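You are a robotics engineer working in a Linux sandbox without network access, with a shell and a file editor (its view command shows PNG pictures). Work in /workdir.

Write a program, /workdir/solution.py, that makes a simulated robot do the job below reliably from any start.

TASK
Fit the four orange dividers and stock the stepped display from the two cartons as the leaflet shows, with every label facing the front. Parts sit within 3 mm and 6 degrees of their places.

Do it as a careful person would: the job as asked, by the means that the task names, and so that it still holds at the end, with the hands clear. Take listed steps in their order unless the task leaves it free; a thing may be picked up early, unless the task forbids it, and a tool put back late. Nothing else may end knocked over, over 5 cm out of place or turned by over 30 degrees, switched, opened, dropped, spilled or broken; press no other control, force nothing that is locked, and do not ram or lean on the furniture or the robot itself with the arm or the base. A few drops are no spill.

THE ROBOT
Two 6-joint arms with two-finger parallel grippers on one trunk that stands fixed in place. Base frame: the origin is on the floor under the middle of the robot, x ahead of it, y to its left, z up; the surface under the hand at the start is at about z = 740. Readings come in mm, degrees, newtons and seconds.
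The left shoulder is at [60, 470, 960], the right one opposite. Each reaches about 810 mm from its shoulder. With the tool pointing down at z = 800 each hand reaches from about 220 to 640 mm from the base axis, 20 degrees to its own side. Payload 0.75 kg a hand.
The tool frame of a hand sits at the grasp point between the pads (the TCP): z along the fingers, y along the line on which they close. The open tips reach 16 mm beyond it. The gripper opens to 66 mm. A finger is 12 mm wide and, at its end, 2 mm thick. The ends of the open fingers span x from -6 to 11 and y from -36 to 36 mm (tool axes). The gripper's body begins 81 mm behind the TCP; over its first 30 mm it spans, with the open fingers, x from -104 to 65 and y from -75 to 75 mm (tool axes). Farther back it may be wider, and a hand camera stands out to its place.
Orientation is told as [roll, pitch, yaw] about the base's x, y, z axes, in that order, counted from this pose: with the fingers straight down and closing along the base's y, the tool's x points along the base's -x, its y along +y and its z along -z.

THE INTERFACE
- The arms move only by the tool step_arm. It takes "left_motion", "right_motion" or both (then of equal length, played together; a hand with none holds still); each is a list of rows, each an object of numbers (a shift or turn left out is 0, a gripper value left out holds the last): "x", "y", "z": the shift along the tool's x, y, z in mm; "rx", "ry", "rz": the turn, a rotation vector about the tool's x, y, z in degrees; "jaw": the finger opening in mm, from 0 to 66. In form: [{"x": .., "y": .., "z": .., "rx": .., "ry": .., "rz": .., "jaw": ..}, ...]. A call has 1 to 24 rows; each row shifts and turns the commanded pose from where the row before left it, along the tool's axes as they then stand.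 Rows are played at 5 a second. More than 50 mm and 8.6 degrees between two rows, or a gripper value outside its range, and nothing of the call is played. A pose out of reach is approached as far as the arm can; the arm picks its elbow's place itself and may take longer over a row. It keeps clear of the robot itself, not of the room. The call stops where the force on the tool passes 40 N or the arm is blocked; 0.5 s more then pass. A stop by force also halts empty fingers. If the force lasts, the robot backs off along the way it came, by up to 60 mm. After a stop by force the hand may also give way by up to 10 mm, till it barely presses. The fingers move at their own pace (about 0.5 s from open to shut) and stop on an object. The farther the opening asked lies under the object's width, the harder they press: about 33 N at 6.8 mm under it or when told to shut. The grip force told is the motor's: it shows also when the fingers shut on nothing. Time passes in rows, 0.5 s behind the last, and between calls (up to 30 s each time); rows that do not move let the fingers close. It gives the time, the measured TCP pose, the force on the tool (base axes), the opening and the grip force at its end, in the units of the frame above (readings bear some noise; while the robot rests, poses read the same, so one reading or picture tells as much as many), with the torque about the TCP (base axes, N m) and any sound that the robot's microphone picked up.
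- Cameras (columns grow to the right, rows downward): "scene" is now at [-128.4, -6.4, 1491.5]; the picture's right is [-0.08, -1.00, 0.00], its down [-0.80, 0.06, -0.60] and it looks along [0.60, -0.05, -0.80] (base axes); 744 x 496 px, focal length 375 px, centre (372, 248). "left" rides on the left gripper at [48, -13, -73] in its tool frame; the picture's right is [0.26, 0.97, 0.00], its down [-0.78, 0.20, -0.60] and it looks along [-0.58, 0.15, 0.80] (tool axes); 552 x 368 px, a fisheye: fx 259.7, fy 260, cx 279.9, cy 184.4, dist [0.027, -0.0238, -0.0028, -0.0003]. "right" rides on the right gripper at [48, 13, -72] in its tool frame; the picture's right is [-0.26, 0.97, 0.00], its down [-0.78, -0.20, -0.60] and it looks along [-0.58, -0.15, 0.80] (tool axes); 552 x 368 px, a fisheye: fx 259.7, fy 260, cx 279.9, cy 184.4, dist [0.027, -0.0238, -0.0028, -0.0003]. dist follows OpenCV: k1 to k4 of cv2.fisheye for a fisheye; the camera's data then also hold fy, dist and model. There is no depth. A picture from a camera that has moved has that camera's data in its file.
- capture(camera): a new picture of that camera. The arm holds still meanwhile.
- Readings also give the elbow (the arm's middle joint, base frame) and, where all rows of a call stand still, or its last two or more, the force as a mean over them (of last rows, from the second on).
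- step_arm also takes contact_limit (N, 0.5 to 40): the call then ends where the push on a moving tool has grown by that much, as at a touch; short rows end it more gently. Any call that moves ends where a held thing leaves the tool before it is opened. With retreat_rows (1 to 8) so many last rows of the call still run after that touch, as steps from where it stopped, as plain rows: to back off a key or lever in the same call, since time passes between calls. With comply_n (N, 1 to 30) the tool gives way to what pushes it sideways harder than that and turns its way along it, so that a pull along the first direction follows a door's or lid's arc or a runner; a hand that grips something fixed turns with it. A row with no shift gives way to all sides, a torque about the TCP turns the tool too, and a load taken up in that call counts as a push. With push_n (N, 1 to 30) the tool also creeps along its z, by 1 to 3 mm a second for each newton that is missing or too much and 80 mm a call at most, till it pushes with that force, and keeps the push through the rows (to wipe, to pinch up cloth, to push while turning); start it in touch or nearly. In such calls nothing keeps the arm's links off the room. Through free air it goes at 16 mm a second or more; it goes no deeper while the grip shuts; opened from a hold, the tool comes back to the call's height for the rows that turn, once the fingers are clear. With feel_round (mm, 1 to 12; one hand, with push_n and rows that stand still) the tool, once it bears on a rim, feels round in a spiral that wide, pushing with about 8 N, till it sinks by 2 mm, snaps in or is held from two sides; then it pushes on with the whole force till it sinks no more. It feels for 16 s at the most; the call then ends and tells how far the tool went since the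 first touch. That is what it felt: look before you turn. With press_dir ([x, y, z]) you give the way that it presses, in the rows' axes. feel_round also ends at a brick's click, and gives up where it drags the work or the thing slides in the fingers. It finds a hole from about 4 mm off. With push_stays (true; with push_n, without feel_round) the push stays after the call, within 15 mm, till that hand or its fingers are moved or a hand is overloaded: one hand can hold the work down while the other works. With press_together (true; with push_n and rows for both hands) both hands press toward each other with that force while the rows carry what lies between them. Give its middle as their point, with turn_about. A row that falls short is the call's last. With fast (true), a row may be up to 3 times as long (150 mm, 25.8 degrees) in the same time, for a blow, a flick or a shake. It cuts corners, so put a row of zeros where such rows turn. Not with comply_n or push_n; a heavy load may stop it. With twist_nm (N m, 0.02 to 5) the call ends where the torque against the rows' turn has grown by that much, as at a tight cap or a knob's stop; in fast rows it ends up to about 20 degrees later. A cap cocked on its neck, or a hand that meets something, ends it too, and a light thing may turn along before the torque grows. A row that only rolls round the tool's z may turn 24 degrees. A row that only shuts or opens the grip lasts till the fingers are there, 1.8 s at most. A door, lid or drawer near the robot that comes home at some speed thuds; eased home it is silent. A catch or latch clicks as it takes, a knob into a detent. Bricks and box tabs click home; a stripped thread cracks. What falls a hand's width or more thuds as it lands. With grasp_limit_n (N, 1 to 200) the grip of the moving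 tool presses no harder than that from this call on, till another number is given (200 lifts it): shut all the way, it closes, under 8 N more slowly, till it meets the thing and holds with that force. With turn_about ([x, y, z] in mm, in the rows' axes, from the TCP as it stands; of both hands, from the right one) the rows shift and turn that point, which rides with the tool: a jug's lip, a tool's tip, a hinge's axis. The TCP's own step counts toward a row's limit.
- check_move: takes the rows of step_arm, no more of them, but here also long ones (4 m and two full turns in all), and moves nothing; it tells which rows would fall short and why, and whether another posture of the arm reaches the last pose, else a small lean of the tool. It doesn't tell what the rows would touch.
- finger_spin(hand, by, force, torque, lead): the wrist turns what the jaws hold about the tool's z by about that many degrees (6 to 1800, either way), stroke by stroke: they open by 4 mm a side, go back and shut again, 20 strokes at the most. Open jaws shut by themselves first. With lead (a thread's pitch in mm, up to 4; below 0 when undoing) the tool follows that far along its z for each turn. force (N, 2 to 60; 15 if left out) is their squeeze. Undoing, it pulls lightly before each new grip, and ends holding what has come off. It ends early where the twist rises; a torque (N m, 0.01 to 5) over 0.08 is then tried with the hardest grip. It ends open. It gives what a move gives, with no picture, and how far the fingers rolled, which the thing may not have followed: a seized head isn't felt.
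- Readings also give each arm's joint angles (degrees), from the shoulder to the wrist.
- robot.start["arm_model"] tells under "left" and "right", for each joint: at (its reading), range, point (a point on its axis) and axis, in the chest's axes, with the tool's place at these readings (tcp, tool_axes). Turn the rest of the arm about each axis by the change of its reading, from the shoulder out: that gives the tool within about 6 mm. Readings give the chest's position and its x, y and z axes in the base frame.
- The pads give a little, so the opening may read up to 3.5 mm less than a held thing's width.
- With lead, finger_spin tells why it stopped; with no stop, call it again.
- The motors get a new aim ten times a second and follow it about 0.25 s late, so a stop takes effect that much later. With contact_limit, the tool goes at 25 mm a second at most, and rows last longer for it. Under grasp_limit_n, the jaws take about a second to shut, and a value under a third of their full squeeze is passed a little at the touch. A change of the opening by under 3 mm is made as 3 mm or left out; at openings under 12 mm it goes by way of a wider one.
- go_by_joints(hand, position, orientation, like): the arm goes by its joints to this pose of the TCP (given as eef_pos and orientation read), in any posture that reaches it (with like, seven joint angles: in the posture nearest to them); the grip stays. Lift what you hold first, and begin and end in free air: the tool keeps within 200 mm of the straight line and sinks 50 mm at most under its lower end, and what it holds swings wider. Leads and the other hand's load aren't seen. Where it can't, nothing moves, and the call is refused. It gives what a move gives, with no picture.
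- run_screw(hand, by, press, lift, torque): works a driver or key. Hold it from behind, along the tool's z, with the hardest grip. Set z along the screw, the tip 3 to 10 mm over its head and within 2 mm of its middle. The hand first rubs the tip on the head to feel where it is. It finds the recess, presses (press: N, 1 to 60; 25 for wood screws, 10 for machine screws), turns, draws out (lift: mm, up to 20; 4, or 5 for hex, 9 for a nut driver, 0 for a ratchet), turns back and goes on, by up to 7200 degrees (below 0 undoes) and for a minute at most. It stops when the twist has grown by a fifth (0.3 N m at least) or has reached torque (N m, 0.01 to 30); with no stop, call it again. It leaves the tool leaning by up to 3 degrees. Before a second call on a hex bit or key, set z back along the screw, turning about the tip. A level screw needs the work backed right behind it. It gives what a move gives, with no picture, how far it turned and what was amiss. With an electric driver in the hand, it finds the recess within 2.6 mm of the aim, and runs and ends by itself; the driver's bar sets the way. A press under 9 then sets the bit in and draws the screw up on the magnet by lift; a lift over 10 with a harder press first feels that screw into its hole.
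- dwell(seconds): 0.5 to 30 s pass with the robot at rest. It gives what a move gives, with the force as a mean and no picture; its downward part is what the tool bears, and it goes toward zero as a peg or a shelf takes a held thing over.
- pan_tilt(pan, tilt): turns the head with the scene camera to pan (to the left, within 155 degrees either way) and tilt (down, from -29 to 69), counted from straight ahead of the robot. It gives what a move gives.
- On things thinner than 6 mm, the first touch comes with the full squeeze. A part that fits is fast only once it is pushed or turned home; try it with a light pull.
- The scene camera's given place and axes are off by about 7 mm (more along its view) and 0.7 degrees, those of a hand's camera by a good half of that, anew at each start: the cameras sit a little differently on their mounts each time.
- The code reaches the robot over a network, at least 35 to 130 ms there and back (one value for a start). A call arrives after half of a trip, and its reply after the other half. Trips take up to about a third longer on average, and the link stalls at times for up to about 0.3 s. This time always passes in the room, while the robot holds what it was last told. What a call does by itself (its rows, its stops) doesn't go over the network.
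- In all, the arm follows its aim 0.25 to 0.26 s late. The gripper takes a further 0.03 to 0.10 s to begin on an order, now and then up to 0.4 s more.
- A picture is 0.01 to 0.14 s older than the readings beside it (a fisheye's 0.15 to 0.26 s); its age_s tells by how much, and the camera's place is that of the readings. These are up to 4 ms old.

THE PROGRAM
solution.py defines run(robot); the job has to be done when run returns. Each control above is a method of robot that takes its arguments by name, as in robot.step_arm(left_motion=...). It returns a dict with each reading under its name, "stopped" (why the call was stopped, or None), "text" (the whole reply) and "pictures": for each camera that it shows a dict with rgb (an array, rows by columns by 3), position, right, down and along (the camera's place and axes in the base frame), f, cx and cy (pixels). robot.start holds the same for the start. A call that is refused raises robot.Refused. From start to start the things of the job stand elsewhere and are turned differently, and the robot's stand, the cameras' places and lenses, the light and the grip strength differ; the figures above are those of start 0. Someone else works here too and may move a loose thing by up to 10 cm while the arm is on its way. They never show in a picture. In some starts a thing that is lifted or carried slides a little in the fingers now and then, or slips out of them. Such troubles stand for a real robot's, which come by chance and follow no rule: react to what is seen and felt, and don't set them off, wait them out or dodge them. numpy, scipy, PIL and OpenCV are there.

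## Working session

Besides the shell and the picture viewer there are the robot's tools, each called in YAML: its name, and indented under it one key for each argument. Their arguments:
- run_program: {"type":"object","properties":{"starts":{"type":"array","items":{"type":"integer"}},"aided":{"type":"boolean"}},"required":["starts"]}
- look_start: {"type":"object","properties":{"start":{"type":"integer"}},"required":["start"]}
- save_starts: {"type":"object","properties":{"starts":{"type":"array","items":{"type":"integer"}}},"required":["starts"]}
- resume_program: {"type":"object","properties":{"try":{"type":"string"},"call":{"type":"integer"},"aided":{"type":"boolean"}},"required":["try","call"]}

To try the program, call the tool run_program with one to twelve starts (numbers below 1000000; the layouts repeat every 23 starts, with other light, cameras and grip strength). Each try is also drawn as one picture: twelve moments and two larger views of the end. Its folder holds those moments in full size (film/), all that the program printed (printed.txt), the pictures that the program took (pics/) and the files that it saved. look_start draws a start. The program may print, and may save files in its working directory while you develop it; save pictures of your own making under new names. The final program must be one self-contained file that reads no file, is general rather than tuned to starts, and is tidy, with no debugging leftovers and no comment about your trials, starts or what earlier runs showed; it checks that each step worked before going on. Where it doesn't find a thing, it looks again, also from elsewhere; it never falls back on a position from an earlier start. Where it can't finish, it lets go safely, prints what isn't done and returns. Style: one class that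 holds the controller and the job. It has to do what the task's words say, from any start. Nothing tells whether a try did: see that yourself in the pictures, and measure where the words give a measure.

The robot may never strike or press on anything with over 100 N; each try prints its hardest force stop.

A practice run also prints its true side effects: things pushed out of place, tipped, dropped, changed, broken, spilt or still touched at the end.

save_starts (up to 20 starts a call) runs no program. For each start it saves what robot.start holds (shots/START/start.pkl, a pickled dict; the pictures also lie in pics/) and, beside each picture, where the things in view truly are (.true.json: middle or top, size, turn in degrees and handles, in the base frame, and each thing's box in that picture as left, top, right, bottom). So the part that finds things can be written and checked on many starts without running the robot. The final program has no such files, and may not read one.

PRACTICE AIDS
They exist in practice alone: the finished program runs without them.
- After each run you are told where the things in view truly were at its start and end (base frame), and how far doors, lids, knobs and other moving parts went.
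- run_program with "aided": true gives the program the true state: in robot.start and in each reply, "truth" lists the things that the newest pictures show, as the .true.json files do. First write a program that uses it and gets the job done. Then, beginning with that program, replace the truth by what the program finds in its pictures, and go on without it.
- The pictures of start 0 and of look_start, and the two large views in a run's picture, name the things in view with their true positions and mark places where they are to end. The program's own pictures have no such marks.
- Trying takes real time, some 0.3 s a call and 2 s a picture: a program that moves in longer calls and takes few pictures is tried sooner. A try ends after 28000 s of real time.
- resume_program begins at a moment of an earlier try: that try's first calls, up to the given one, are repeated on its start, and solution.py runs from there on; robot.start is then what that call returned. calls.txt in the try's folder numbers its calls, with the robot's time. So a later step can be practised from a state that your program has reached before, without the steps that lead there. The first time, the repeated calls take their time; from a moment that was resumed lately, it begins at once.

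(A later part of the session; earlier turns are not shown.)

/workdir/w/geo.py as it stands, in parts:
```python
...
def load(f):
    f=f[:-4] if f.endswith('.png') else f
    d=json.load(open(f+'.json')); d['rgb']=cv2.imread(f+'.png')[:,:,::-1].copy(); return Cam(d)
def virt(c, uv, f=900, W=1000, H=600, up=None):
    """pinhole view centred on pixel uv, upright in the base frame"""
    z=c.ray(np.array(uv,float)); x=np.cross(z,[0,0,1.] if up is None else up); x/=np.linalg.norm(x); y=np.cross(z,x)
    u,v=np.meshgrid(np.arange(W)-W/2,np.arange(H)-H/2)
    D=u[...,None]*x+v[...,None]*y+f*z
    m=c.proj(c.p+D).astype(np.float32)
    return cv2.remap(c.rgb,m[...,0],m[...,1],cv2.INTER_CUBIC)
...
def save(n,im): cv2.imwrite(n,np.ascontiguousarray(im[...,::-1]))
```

View /workdir/start0/pics/000_scene.png

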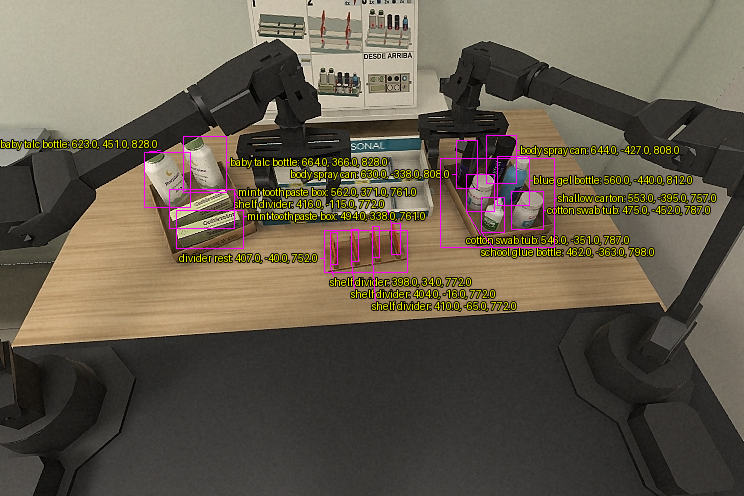

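```bash
cd /workdir && ls start0/pics shots/3 shots/3/pics && python3 -c "
import json
d=json.load(open('shots/3/pics/000_scene.true.json'))
print(json.dumps(d)[:3500])" ; cat w/e2.py; cat w/tr.py; cat w/geo.py; ls runs/005_start20 runs/005_start20/pics | head -80
```

```text
shots/3:
pics
start.pkl

shots/3/pics:
000_left.json
000_left.png
000_left.true.json
000_right.json
000_right.png
000_right.true.json
000_scene.json
000_scene.png
000_scene.true.json

start0/pics:
000_left.json
000_left.png
000_right.json
000_right.png
000_scene.json
000_scene.png
{"time_s": 0.0, "things": [{"name": "shelf divider", "centre": [388.0, -100.0, 772.0], "size": [4.0, 68.0, 48.0], "yaw": -77.0, "tilt": 0, "foot_top_z": [748.0, 796.0], "box": [381, 205, 391, 230]}, {"name": "shelf divider", "centre": [399.0, -149.0, 772.0], "size": [4.0, 68.0, 48.0], "yaw": -77.0, "tilt": 0, "foot_top_z": [748.0, 796.0], "box": [396, 201, 407, 226]}, {"name": "shelf divider", "centre": [411.0, -198.0, 772.0], "size": [4.0, 68.0, 48.0], "yaw": -77.0, "tilt": 0, "foot_top_z": [748.0, 796.0], "box": [412, 197, 423, 221]}, {"name": "shelf divider", "centre": [423.0, -246.0, 772.0], "size": [4.0, 68.0, 48.0], "yaw": -77.0, "tilt": 0, "foot_top_z": [748.0, 796.0], "box": [426, 193, 439, 217]}, {"name": "baby talc bottle", "centre": [564.0, 376.0, 828.0], "size": [70.0, 48.0, 168.0], "yaw": -34.0, "tilt": 0, "foot_top_z": [744.0, 912.0], "box": [201, 145, 237, 179]}, {"name": "baby talc bottle", "centre": [599.0, 287.0, 828.0], "size": [70.0, 48.0, 168.0], "yaw": -119.0, "tilt": 0, "foot_top_z": [744.0, 912.0], "box": [236, 135, 272, 187]}, {"name": "body spray can", "centre": [652.0, -447.0, 808.0], "size": [49.0, 49.0, 128.0], "yaw": -24.0, "tilt": 0, "foot_top_z": [744.0, 872.0], "box": [467, 122, 493, 161]},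 {"name": "body spray can", "centre": [661.0, -537.0, 808.0], "size": [49.0, 49.0, 128.0], "yaw": -129.0, "tilt": 0, "foot_top_z": [744.0, 872.0], "box": [492, 117, 516, 157]}, {"name": "blue gel bottle", "centre": [577.0, -546.0, 812.0], "size": [52.0, 52.0, 137.0], "yaw": -14.0, "tilt": 0, "foot_top_z": [744.0, 881.0], "box": [500, 134, 530, 175]}, {"name": "mint toothpaste box", "centre": [497.0, 301.0, 761.0], "size": [146.0, 40.0, 34.0], "yaw": -65.0, "tilt": 0, "foot_top_z": [744.0, 777.0], "box": [249, 185, 278, 213]}, {"name": "mint toothpaste box", "centre": [427.0, 274.0, 761.0], "size": [146.0, 40.0, 34.0], "yaw": -74.0, "tilt": 0, "foot_top_z": [744.0, 777.0], "box": [236, 204, 286, 235]}, {"name": "cotton swab tub", "centre": [567.0, -456.0, 787.0], "size": [55.0, 55.0, 86.0], "yaw": -149.0, "tilt": 0, "foot_top_z": [744.0, 830.0], "box": [475, 149, 500, 179]}, {"name": "cotton swab tub", "centre": [492.0, -555.0, 787.0], "size": [55.0, 55.0, 86.0], "yaw": -44.0, "tilt": 0, "foot_top_z": [744.0, 830.0], "box": [511, 163, 539, 194]}, {"name": "school glue bottle", "centre": [483.0, -465.0, 798.0], "size": [43.0, 32.0, 109.0], "yaw": -139.0, "tilt": 0, "foot_top_z": [744.0, 853.0], "box": [487, 167, 507, 196]}, {"name": "divider rest", "centre": [405.0, -173.0, 752.0], "size": [190.0, 80.0, 24.0], "yaw": -77.0, "tilt": 0, "foot_top_z": [740.0, 764.0], "box": [375, 198, 442, 237]}, {"name": "shallow carton", "centre": [506.0, 305.0, 757.0], "size": [200.0, 270.0, 35.0], "yaw": -69.0, "tilt": 0, "foot_top_z": [740.0, 775.0], "box": [208, 167, 298, 248]}]}
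def run(robot):
    e = Ex(robot)
    def view(h, p, az, pit, roll=0, tag=''):
        R = toolR(az, pit, roll); q = ik(h, p, R)
        if q is None or q[2] < 16: print('skip', h, p, az, pit); return
        e.go(h, p, R); robot.dwell(seconds=0.5); e.rec('dwell', robot.dwell(seconds=0.5)); e.cap(h, tag)
    e.go('left', [330, 620, 1050], toolR(0, 0))
    e.go('right', [330, -650, 1050], toolR(0, 0))
    robot.pan_tilt(pan=0, tilt=42); e.cap('scene')
    e.go('right', [420, -350, 1050], toolR(0, 0))
    for p, az, pit in [([420,-300,1000],10,0),([430,-200,930],0,0),([480,-130,900],0,0),([480,-100,870],20,10),([540,-250,930],30,0),([540,-150,950],10,10),([500,-50,900],30,20),([470,-20,880],10,30),
                       ([560,-180,900],20,15),([590,-150,900],20,25),([600,-280,960],50,10),([570,-60,920],45,30),([470,-200,850],20,35),([400,-120,860],0,0),([380,-170,850],40,0),([370,-60,850],-20,0),([350,-110,830],0,20)]:
        view('right', p, az, pit, tag='display')
    e.go('right', [500, -200, 1030], toolR(10, 20))
    for p, az, pit in [([700,-220,1010],10,45),([750,-230,1000],12,48),([770,-240,995],14,52),([772,-235,990],10,52),([768,-250,1000],18,50),([775,-245,985],8,55),([770,-230,980],12,54),([765,-255,992],5,50),([778,-240,1005],15,56),([772,-248,975],20,55),
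                       ([740,-100,1000],20,70),([745,-110,990],25,72),([750,-130,1000],35,65),([750,-230,1090],12,60),([740,-130,1090],25,70),([700,-50,1000],40,75)]:
        view('right', p, az, pit, tag='leaflet')
    e.cap('scene')
    e.go('right', [500, -200, 1030], toolR(10, 20))
    e.go('right', [330, -650, 1050], toolR(0, 0))
    e.go('left', [380, 250, 1060], toolR(0, 0))
    for p, az, pit in [([420,100,1000],-20,0),([450,80,900],-10,0),([500,60,900],-40,10),([540,80,930],-30,15),([480,0,900],-30,25),([590,100,920],-50,20),([470,30,850],-20,35),([400,-20,870],-50,10)]:
        view('left', p, az, pit, tag='display')
    e.go('left', [500, 60, 1030], toolR(-30, 30))
    for p, az, pit in [([700,70,1000],-15,65),([720,80,1000],-10,70),([715,60,990],-25,72),([690,30,1000],-40,72),([710,70,1080],-20,70)]:
        view('left', p, az, pit, tag='leaflet')
    e.go('left', [500, 60, 1050], toolR(-30, 30))
    e.go('left', [330, 620, 1050], toolR(0, 0))
    e.save()
import json,glob,sys
for i in [20,21,22,23,24,46]:
    seen={}
    for c in ['scene','left','right']:
        for t in json.load(open(f'shots/{i}/pics/000_{c}.true.json'))['things']:
            seen[(t['name'],tuple(t['centre']))]=t
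    print('---',i)
    s=''
    for k,t in sorted(seen.items()):
        extra={a:b for a,b in t.items() if a not in('name','centre','size','yaw','tilt','foot_top_z','box')}
        if t['name']=='shelf divider': continue
        s+=f"{t['name'].split()[-2][:5]}{[int(v) for v in t['centre']][:2]}@{int(t['yaw'])}{extra if extra else ''} ".replace(', ',',')
    print(s)
names={}
for f in glob.glob('shots/*/pics/*.true.json'):
    for t in json.load(open(f))['things']:
        names.setdefault(t['name'],set()).add((tuple(t['size']),tuple(t['foot_top_z'])))
for n,v in names.items(): print(n,v)
import numpy as np, json, cv2, pickle
from scipy.spatial.transform import Rotation as Rot
np.set_printoptions(suppress=True, precision=2, linewidth=160)
class Cam:
    def __init__(s, d):
        s.p=np.array(d['position'],float)
        M=np.array([d['right'],d['down'],d['along']],float).T
        u,_,vt=np.linalg.svd(M); s.R=u@vt
        s.fx=d['f']; s.fy=d.get('fy',d['f']); s.cx=d['cx']; s.cy=d['cy']
        s.k=np.array(d['dist']) if 'dist' in d else None
        s.rgb=d.get('rgb')
    def projc(s,Q):
        if s.k is None:
            return np.stack([s.fx*Q[...,0]/Q[...,2]+s.cx, s.fy*Q[...,1]/Q[...,2]+s.cy],-1)
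        r=np.hypot(Q[...,0],Q[...,1])+1e-12; t=np.arctan2(r,Q[...,2]); t2=t*t; k=s.k
        d=t*(1+t2*(k[0]+t2*(k[1]+t2*(k[2]+t2*k[3]))))/r
        return np.stack([s.fx*Q[...,0]*d+s.cx, s.fy*Q[...,1]*d+s.cy],-1)
    def proj(s,P): return s.projc((np.asarray(P,float)-s.p)@s.R)
    def rayc(s,uv):
        uv=np.asarray(uv,float); x=(uv[...,0]-s.cx)/s.fx; y=(uv[...,1]-s.cy)/s.fy
        if s.k is None:
            v=np.stack([x,y,np.ones_like(x)],-1); return v/np.linalg.norm(v,axis=-1,keepdims=True)
        d=np.hypot(x,y)+1e-12; t=d.copy(); k=s.k
        for _ in range(8):
            t2=t*t; t=d/(1+t2*(k[0]+t2*(k[1]+t2*(k[2]+t2*k[3]))))
        return np.stack([np.sin(t)*x/d,np.sin(t)*y/d,np.cos(t)],-1)
    def ray(s,uv): return s.rayc(uv)@s.R.T
    def onz(s,uv,z):
        r=s.ray(uv); return s.p+r*((z-s.p[2])/r[...,2])[...,None]
def load(f):
    f=f[:-4] if f.endswith('.png') else f
    d=json.load(open(f+'.json')); d['rgb']=cv2.imread(f+'.png')[:,:,::-1].copy(); return Cam(d)
def virt(c, uv, f=900, W=1000, H=600, up=None):
    """pinhole view centred on pixel uv, upright in the base frame"""
    z=c.ray(np.array(uv,float)); x=np.cross(z,[0,0,1.] if up is None else up); x/=np.linalg.norm(x); y=np.cross(z,x)
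    u,v=np.meshgrid(np.arange(W)-W/2,np.arange(H)-H/2)
    D=u[...,None]*x+v[...,None]*y+f*z
    m=c.proj(c.p+D).astype(np.float32)
    return cv2.remap(c.rgb,m[...,0],m[...,1],cv2.INTER_CUBIC)
def gam(im,g=0.7): return (255*(np.clip(im,0,255)/255.)**g).astype(np.uint8)
def save(n,im): cv2.imwrite(n,np.ascontiguousarray(im[...,::-1]))
runs/005_start20:
calls.txt
film
film.png
log.pkl
pics
printed.txt
solution.py

runs/005_start20/pics:
000_left.json
000_left.png
000_right.json
000_right.png
000_scene.json
000_scene.png
005_scene.json
005_scene.png
011_right.json
011_right.png
015_right.json
015_right.png
020_right.json
020_right.png
024_right.json
024_right.png
029_right.json
029_right.png
034_right.json
034_right.png
038_right.json
038_right.png
043_right.json
043_right.png
048_right.json
048_right.png
052_right.json
052_right.png
057_right.json
057_right.png
062_right.json
062_right.png
067_right.json
067_right.png
071_right.json
071_right.png
076_right.json
076_right.png
081_right.json
081_right.png
085_right.json
085_right.png
091_right.json
091_right.png
096_right.json
096_right.png
101_right.json
101_right.png
105_right.json
105_right.png
110_right.json
110_right.png
114_right.json
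114_right.png
119_right.json
119_right.png
124_right.json
124_right.png
128_right.json
128_right.png
129_scene.json
129_scene.png
138_left.json
138_left.png
142_left.json
142_left.png
147_left.json
147_left.png
151_left.json
151_left.png
```

```bash
cd /workdir/w && export OMP_NUM_THREADS=1 OPENBLAS_NUM_THREADS=1 && python3 mo.py a.png 3 1 1 ../runs/005_start20/pics/{091,096,101,105,110,114}_right.png; cat mo.py
```

```text
import sys, cv2, numpy as np
# usage: mo.py out cols scale rot files...
out, cols, sc, rot = sys.argv[1], int(sys.argv[2]), float(sys.argv[3]), int(sys.argv[4])
ims=[]
for f in sys.argv[5:]:
    im=cv2.imread(f)
    if rot and im.shape[1]==552: im=im[::-1,::-1].copy()
    im=cv2.resize(im,None,fx=sc,fy=sc,interpolation=cv2.INTER_CUBIC if sc>=1 else cv2.INTER_AREA)
    cv2.putText(im,f.split('/')[-1][:-4],(4,14),0,0.5,(0,255,255),1)
    ims.append(im)
H=max(i.shape[0] for i in ims); W=max(i.shape[1] for i in ims)
ims=[cv2.copyMakeBorder(i,0,H-i.shape[0],0,W-i.shape[1],0) for i in ims]
while len(ims)%cols: ims.append(np.zeros_like(ims[0]))
cv2.imwrite(out,np.vstack([np.hstack(ims[i:i+cols]) for i in range(0,len(ims),cols)]))
```

View /workdir/w/a.png

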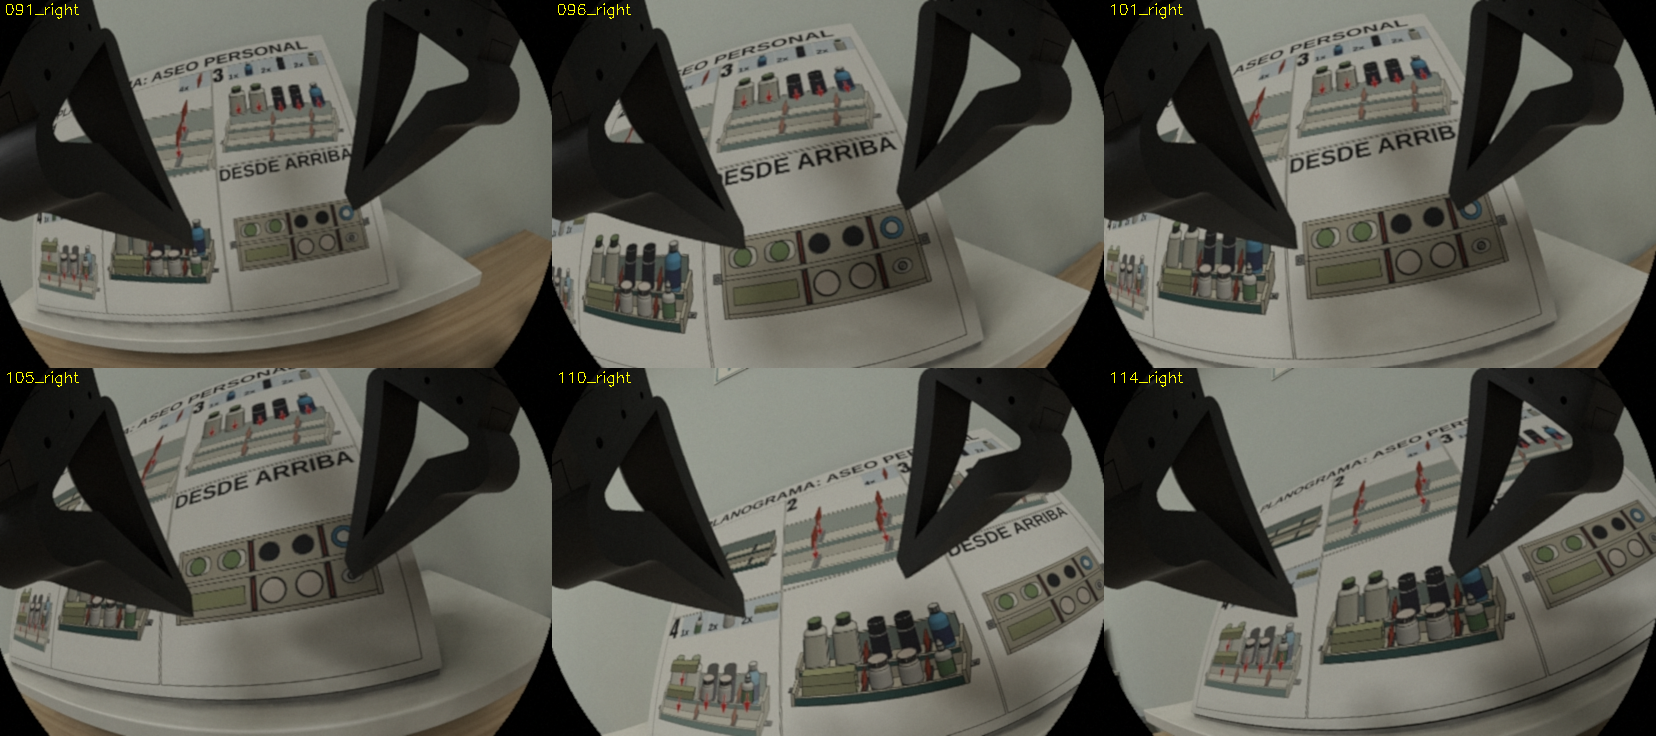

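View /workdir/runs/005_start20/pics/005_scene.png

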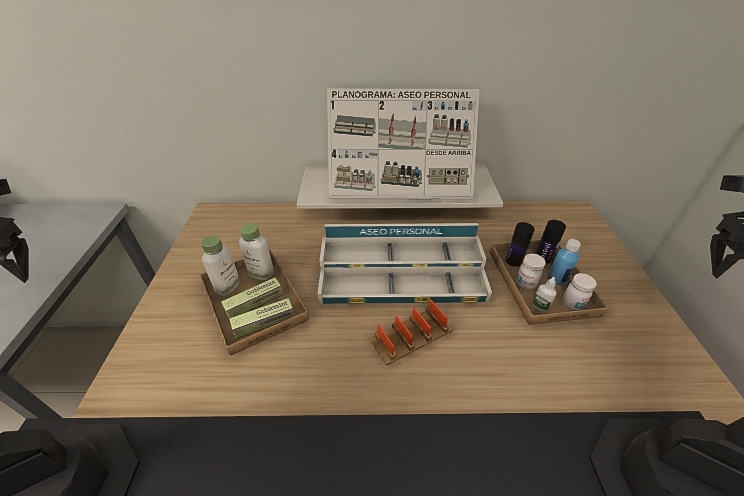

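```bash
cd /workdir/w && export OMP_NUM_THREADS=1 OPENBLAS_NUM_THREADS=1 && cat > leaf.py <<'E'
from geo import *
out=[]
for n,uv in (('096',(552-272,368-262)),('101',(552-300,368-252)),('105',(552-280,368-205))):
    c=load(f'../runs/005_start20/pics/{n}_right')
    im=virt(c,uv,f=1300,W=1400,H=700)
    im=np.clip(im*2.2,0,255).astype(np.uint8)
    save(f'lv{n}.png',im)
E
python3 leaf.py
```

```text
(no output)
```

View /workdir/w/lv096.png

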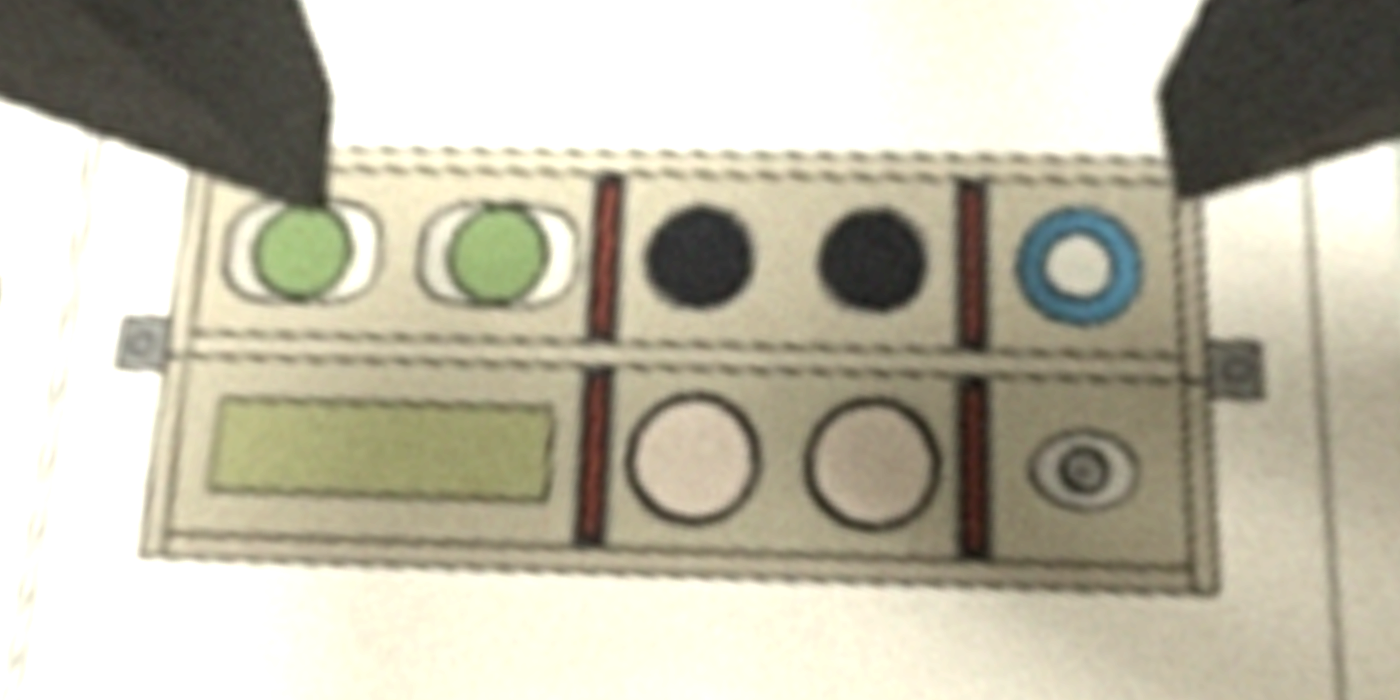

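```bash
cd /workdir/w && export OMP_NUM_THREADS=1 OPENBLAS_NUM_THREADS=1 && cat > leaf2.py <<'E'
import cv2,numpy as np
from scipy.optimize import least_squares
from scipy.ndimage import map_coordinates, gaussian_filter
np.set_printoptions(suppress=True,precision=2,linewidth=160)
ims={n:cv2.imread(f'lv{n}.png').astype(np.float32) for n in('096','101','105')}
src=np.float32([(0,222.5),(0,-222.5),(10,31.73),(174.9,31.73),(10,-126.38),(174.9,-126.38),(10,212),(10,-212)])
dst=np.float32([(142,555),(1218,597),(589,545),(610,175),(975,558),(972,180),(168,535),(1192,571)])
H=cv2.findHomography(src,dst)[0]
S=3; W,Hh=1560,660
A=np.array([[0,-1/S,205],[-1/S,0,260],[0,0,1.]])  # px -> display
def rect(im,H): return cv2.warpPerspective(im,H@A,(W,Hh),flags=cv2.INTER_CUBIC|cv2.WARP_INVERSE_MAP)
r0=rect(ims['096'],H); R={'096':r0}
sift=cv2.SIFT_create()
g=lambda a:cv2.cvtColor(np.clip(a,0,255).astype(np.uint8),cv2.COLOR_BGR2GRAY)
k0,d0=sift.detectAndCompute(g(r0),None)
for n in('101','105'):
    k,d=sift.detectAndCompute(g(ims[n]),None); m=[a for a,b in cv2.BFMatcher().knnMatch(d0,d,k=2) if a.distance<.8*b.distance]
    M,inl=cv2.findHomography(np.float32([k0[a.queryIdx].pt for a in m]),np.float32([k[a.trainIdx].pt for a in m]),cv2.RANSAC,4); print(n,inl.sum())
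    mask=np.zeros((Hh,W),np.uint8); mask[190:630,330:1300]=255; mask[330:630,330:1300]=255
    hp=lambda a:(lambda x:x-cv2.GaussianBlur(x,(0,0),15))(cv2.GaussianBlur(np.log(a.mean(2)+20),(0,0),1.5))
    r=cv2.warpPerspective(ims[n],M,(W,Hh),flags=cv2.INTER_CUBIC|cv2.WARP_INVERSE_MAP)
    R[n]=r
cv2.imwrite('a.png',cv2.resize(np.vstack(list(R.values())),None,fx=.7,fy=.7,interpolation=cv2.INTER_AREA))
def samp(im,P):
    u=(260-P[...,1])*S; v=(205-P[...,0])*S
    return map_coordinates(im,[v,u],order=1)
for n,r in R.items():
    L=gaussian_filter(np.log(r.mean(2).clip(1)+10),1.2)
    def line(axis,c,lo,hi,rng=4):
        t=np.linspace(lo,hi,60); s=np.arange(-rng,rng,.1)
        P=np.zeros((len(s),60,2)); P[...,axis]=c+s[:,None]; P[...,1-axis]=t
        pr=samp(L,P).mean(1); return c+s[pr.argmin()]
    def sym(axis,c,lo,hi,w):
        t=np.linspace(lo,hi,60); s=np.arange(0,w,.25); best=[]
        for o in np.arange(-4,4,.05):
            P=np.zeros((2,len(s),60,2)); P[0,...,axis]=c+o+s[:,None]; P[1,...,axis]=c+o-s[:,None]; P[...,1-axis]=t
            pr=np.diff(samp(L,P).mean(2),axis=1); best.append((((pr[0]-pr[1])**2).sum(),c+o))
        return min(best)[1]
    def centre(c,ax,ay):
        a=np.radians(np.arange(0,180,4))[:,None]; s=np.arange(.8,1.2,.02)
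        D=np.stack([np.cos(a)*ax*s,np.sin(a)*ay*s],-1)
        f=lambda c:(np.diff(samp(L,c+D),axis=1)-np.diff(samp(L,c-D),axis=1)).ravel()
        return least_squares(f,c,diff_step=1e-3,loss='soft_l1',f_scale=.02).x
    print(n)
    for tier,(lo,hi) in(('front',(20,78)),('back',(107,160))):
        print(' ',tier,'walls/slots',np.array([line(1,222.5,lo,hi),line(1,212,lo,hi),sym(1,31.7,lo,hi,10),sym(1,-126.4,lo,hi,10),line(1,-212,lo,hi),line(1,-222.5,lo,hi)]))
    for lo,hi in((50,160),(-110,15),(-200,-140)): print('  x lines',lo,np.array([line(0,c,lo,hi) for c in(0,10,87.6,97.6,174.9,185.5)]))
    print('  box',np.array([line(1,195,35,62),line(1,51,35,62),line(0,29,60,180),line(0,69,60,180)]))
    for nm,c,ax,ay in(('talc1',(136,167),21,21),('talc1o',(136,167),23,34),('talc2',(136,81),21,21),('talc2o',(136,81),23,34),('can1',(136,-9),24,24),('can2',(136,-84),24,24),('gel',(136,-170),26,26),('gelcap',(136,-170),14,14),('tub1',(49,-10),27,27),('tub2',(49,-84),27,27),('glue',(49,-170),16,21),('gluecap',(49,-170),10,10)):
        print('  ',nm,centre(np.array(c,float),ax,ay))
E
python3 leaf2.py
```

```text
101 62
105 30
096
  front walls/slots [ 222.3   213.6    31.85 -126.05 -212.   -220.7 ]
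  back walls/slots [ 222.   213.3   31.8 -126.  -212.  -220.7]
  x lines 50 [  1.   10.   87.7  98.3 175.7 185. ]
  x lines -110 [  1.3  10.3  87.7  98.3 175.6 184.7]
  x lines -200 [  1.6  10.3  87.7  98.3 175.3 184.6]
  box [195.6  51.   29.4  68.6]
   talc1 [137.23 167.57]
   talc1o [137.05 167.02]
   talc2 [137.    79.59]
   talc2o [136.96  79.16]
   can1 [137.42  -9.45]
   can2 [137.51 -83.83]
   gel [ 136.67 -171.04]
   gelcap [ 136.92 -170.46]
   tub1 [ 48.93 -10.06]
   tub2 [ 48.96 -84.55]
   glue [  48.92 -170.96]
   gluecap [  49.02 -170.89]
101
  front walls/slots [ 221.   212.7   32.  -125.3 -211.  -219.7]
  back walls/slots [ 222.    213.     31.3  -126.95 -213.   -222.  ]
  x lines 50 [  1.7  10.4  87.4  98.  176.  185.3]
  x lines -110 [  2.3  11.   87.7  98.3 176.  185.3]
  x lines -200 [  2.7  11.4  88.   98.6 170.9 181.5]
  box [195.3  51.6  29.7  68.3]
   talc1 [136.66 167.26]
   talc1o [136.62 166.71]
   talc2 [136.78  79.2 ]
   talc2o [136.8   78.74]
   can1 [137.48 -10.2 ]
   can2 [137.77 -85.15]
   gel [ 137.53 -171.98]
   gelcap [ 137.27 -171.38]
   tub1 [49.09 -9.79]
   tub2 [ 49.38 -83.89]
   glue [  49.48 -170.09]
   gluecap [  49.51 -169.94]
105
  front walls/slots [ 222.4   208.     31.8  -125.95 -212.   -221.  ]
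  back walls/slots [ 226.4  215.9   31.5 -125.9 -216.  -226.5]
  x lines 50 [  1.3  10.   88.   98.7 176.3 185.3]
  x lines -110 [  1.3  10.3  88.3  98.7 176.  185.3]
  x lines -200 [  1.4  10.3  88.3  98.3 176.  185. ]
  box [194.   52.3  29.7  69. ]
   talc1 [137.56 167.01]
   talc1o [137.5  166.31]
   talc2 [137.75  79.31]
   talc2o [137.7   78.76]
   can1 [137.98  -9.75]
   can2 [137.93 -83.83]
   gel [ 137.64 -169.54]
   gelcap [ 137.77 -169.97]
   tub1 [49.21 -9.99]
   tub2 [ 49.14 -84.45]
   glue [  48.93 -170.87]
   gluecap [  47.52 -167.25][ WARN:0@0.895] global loadsave.cpp:1063 imwrite_ Unsupported depth image for selected encoder is fallbacked to CV_8U.
```

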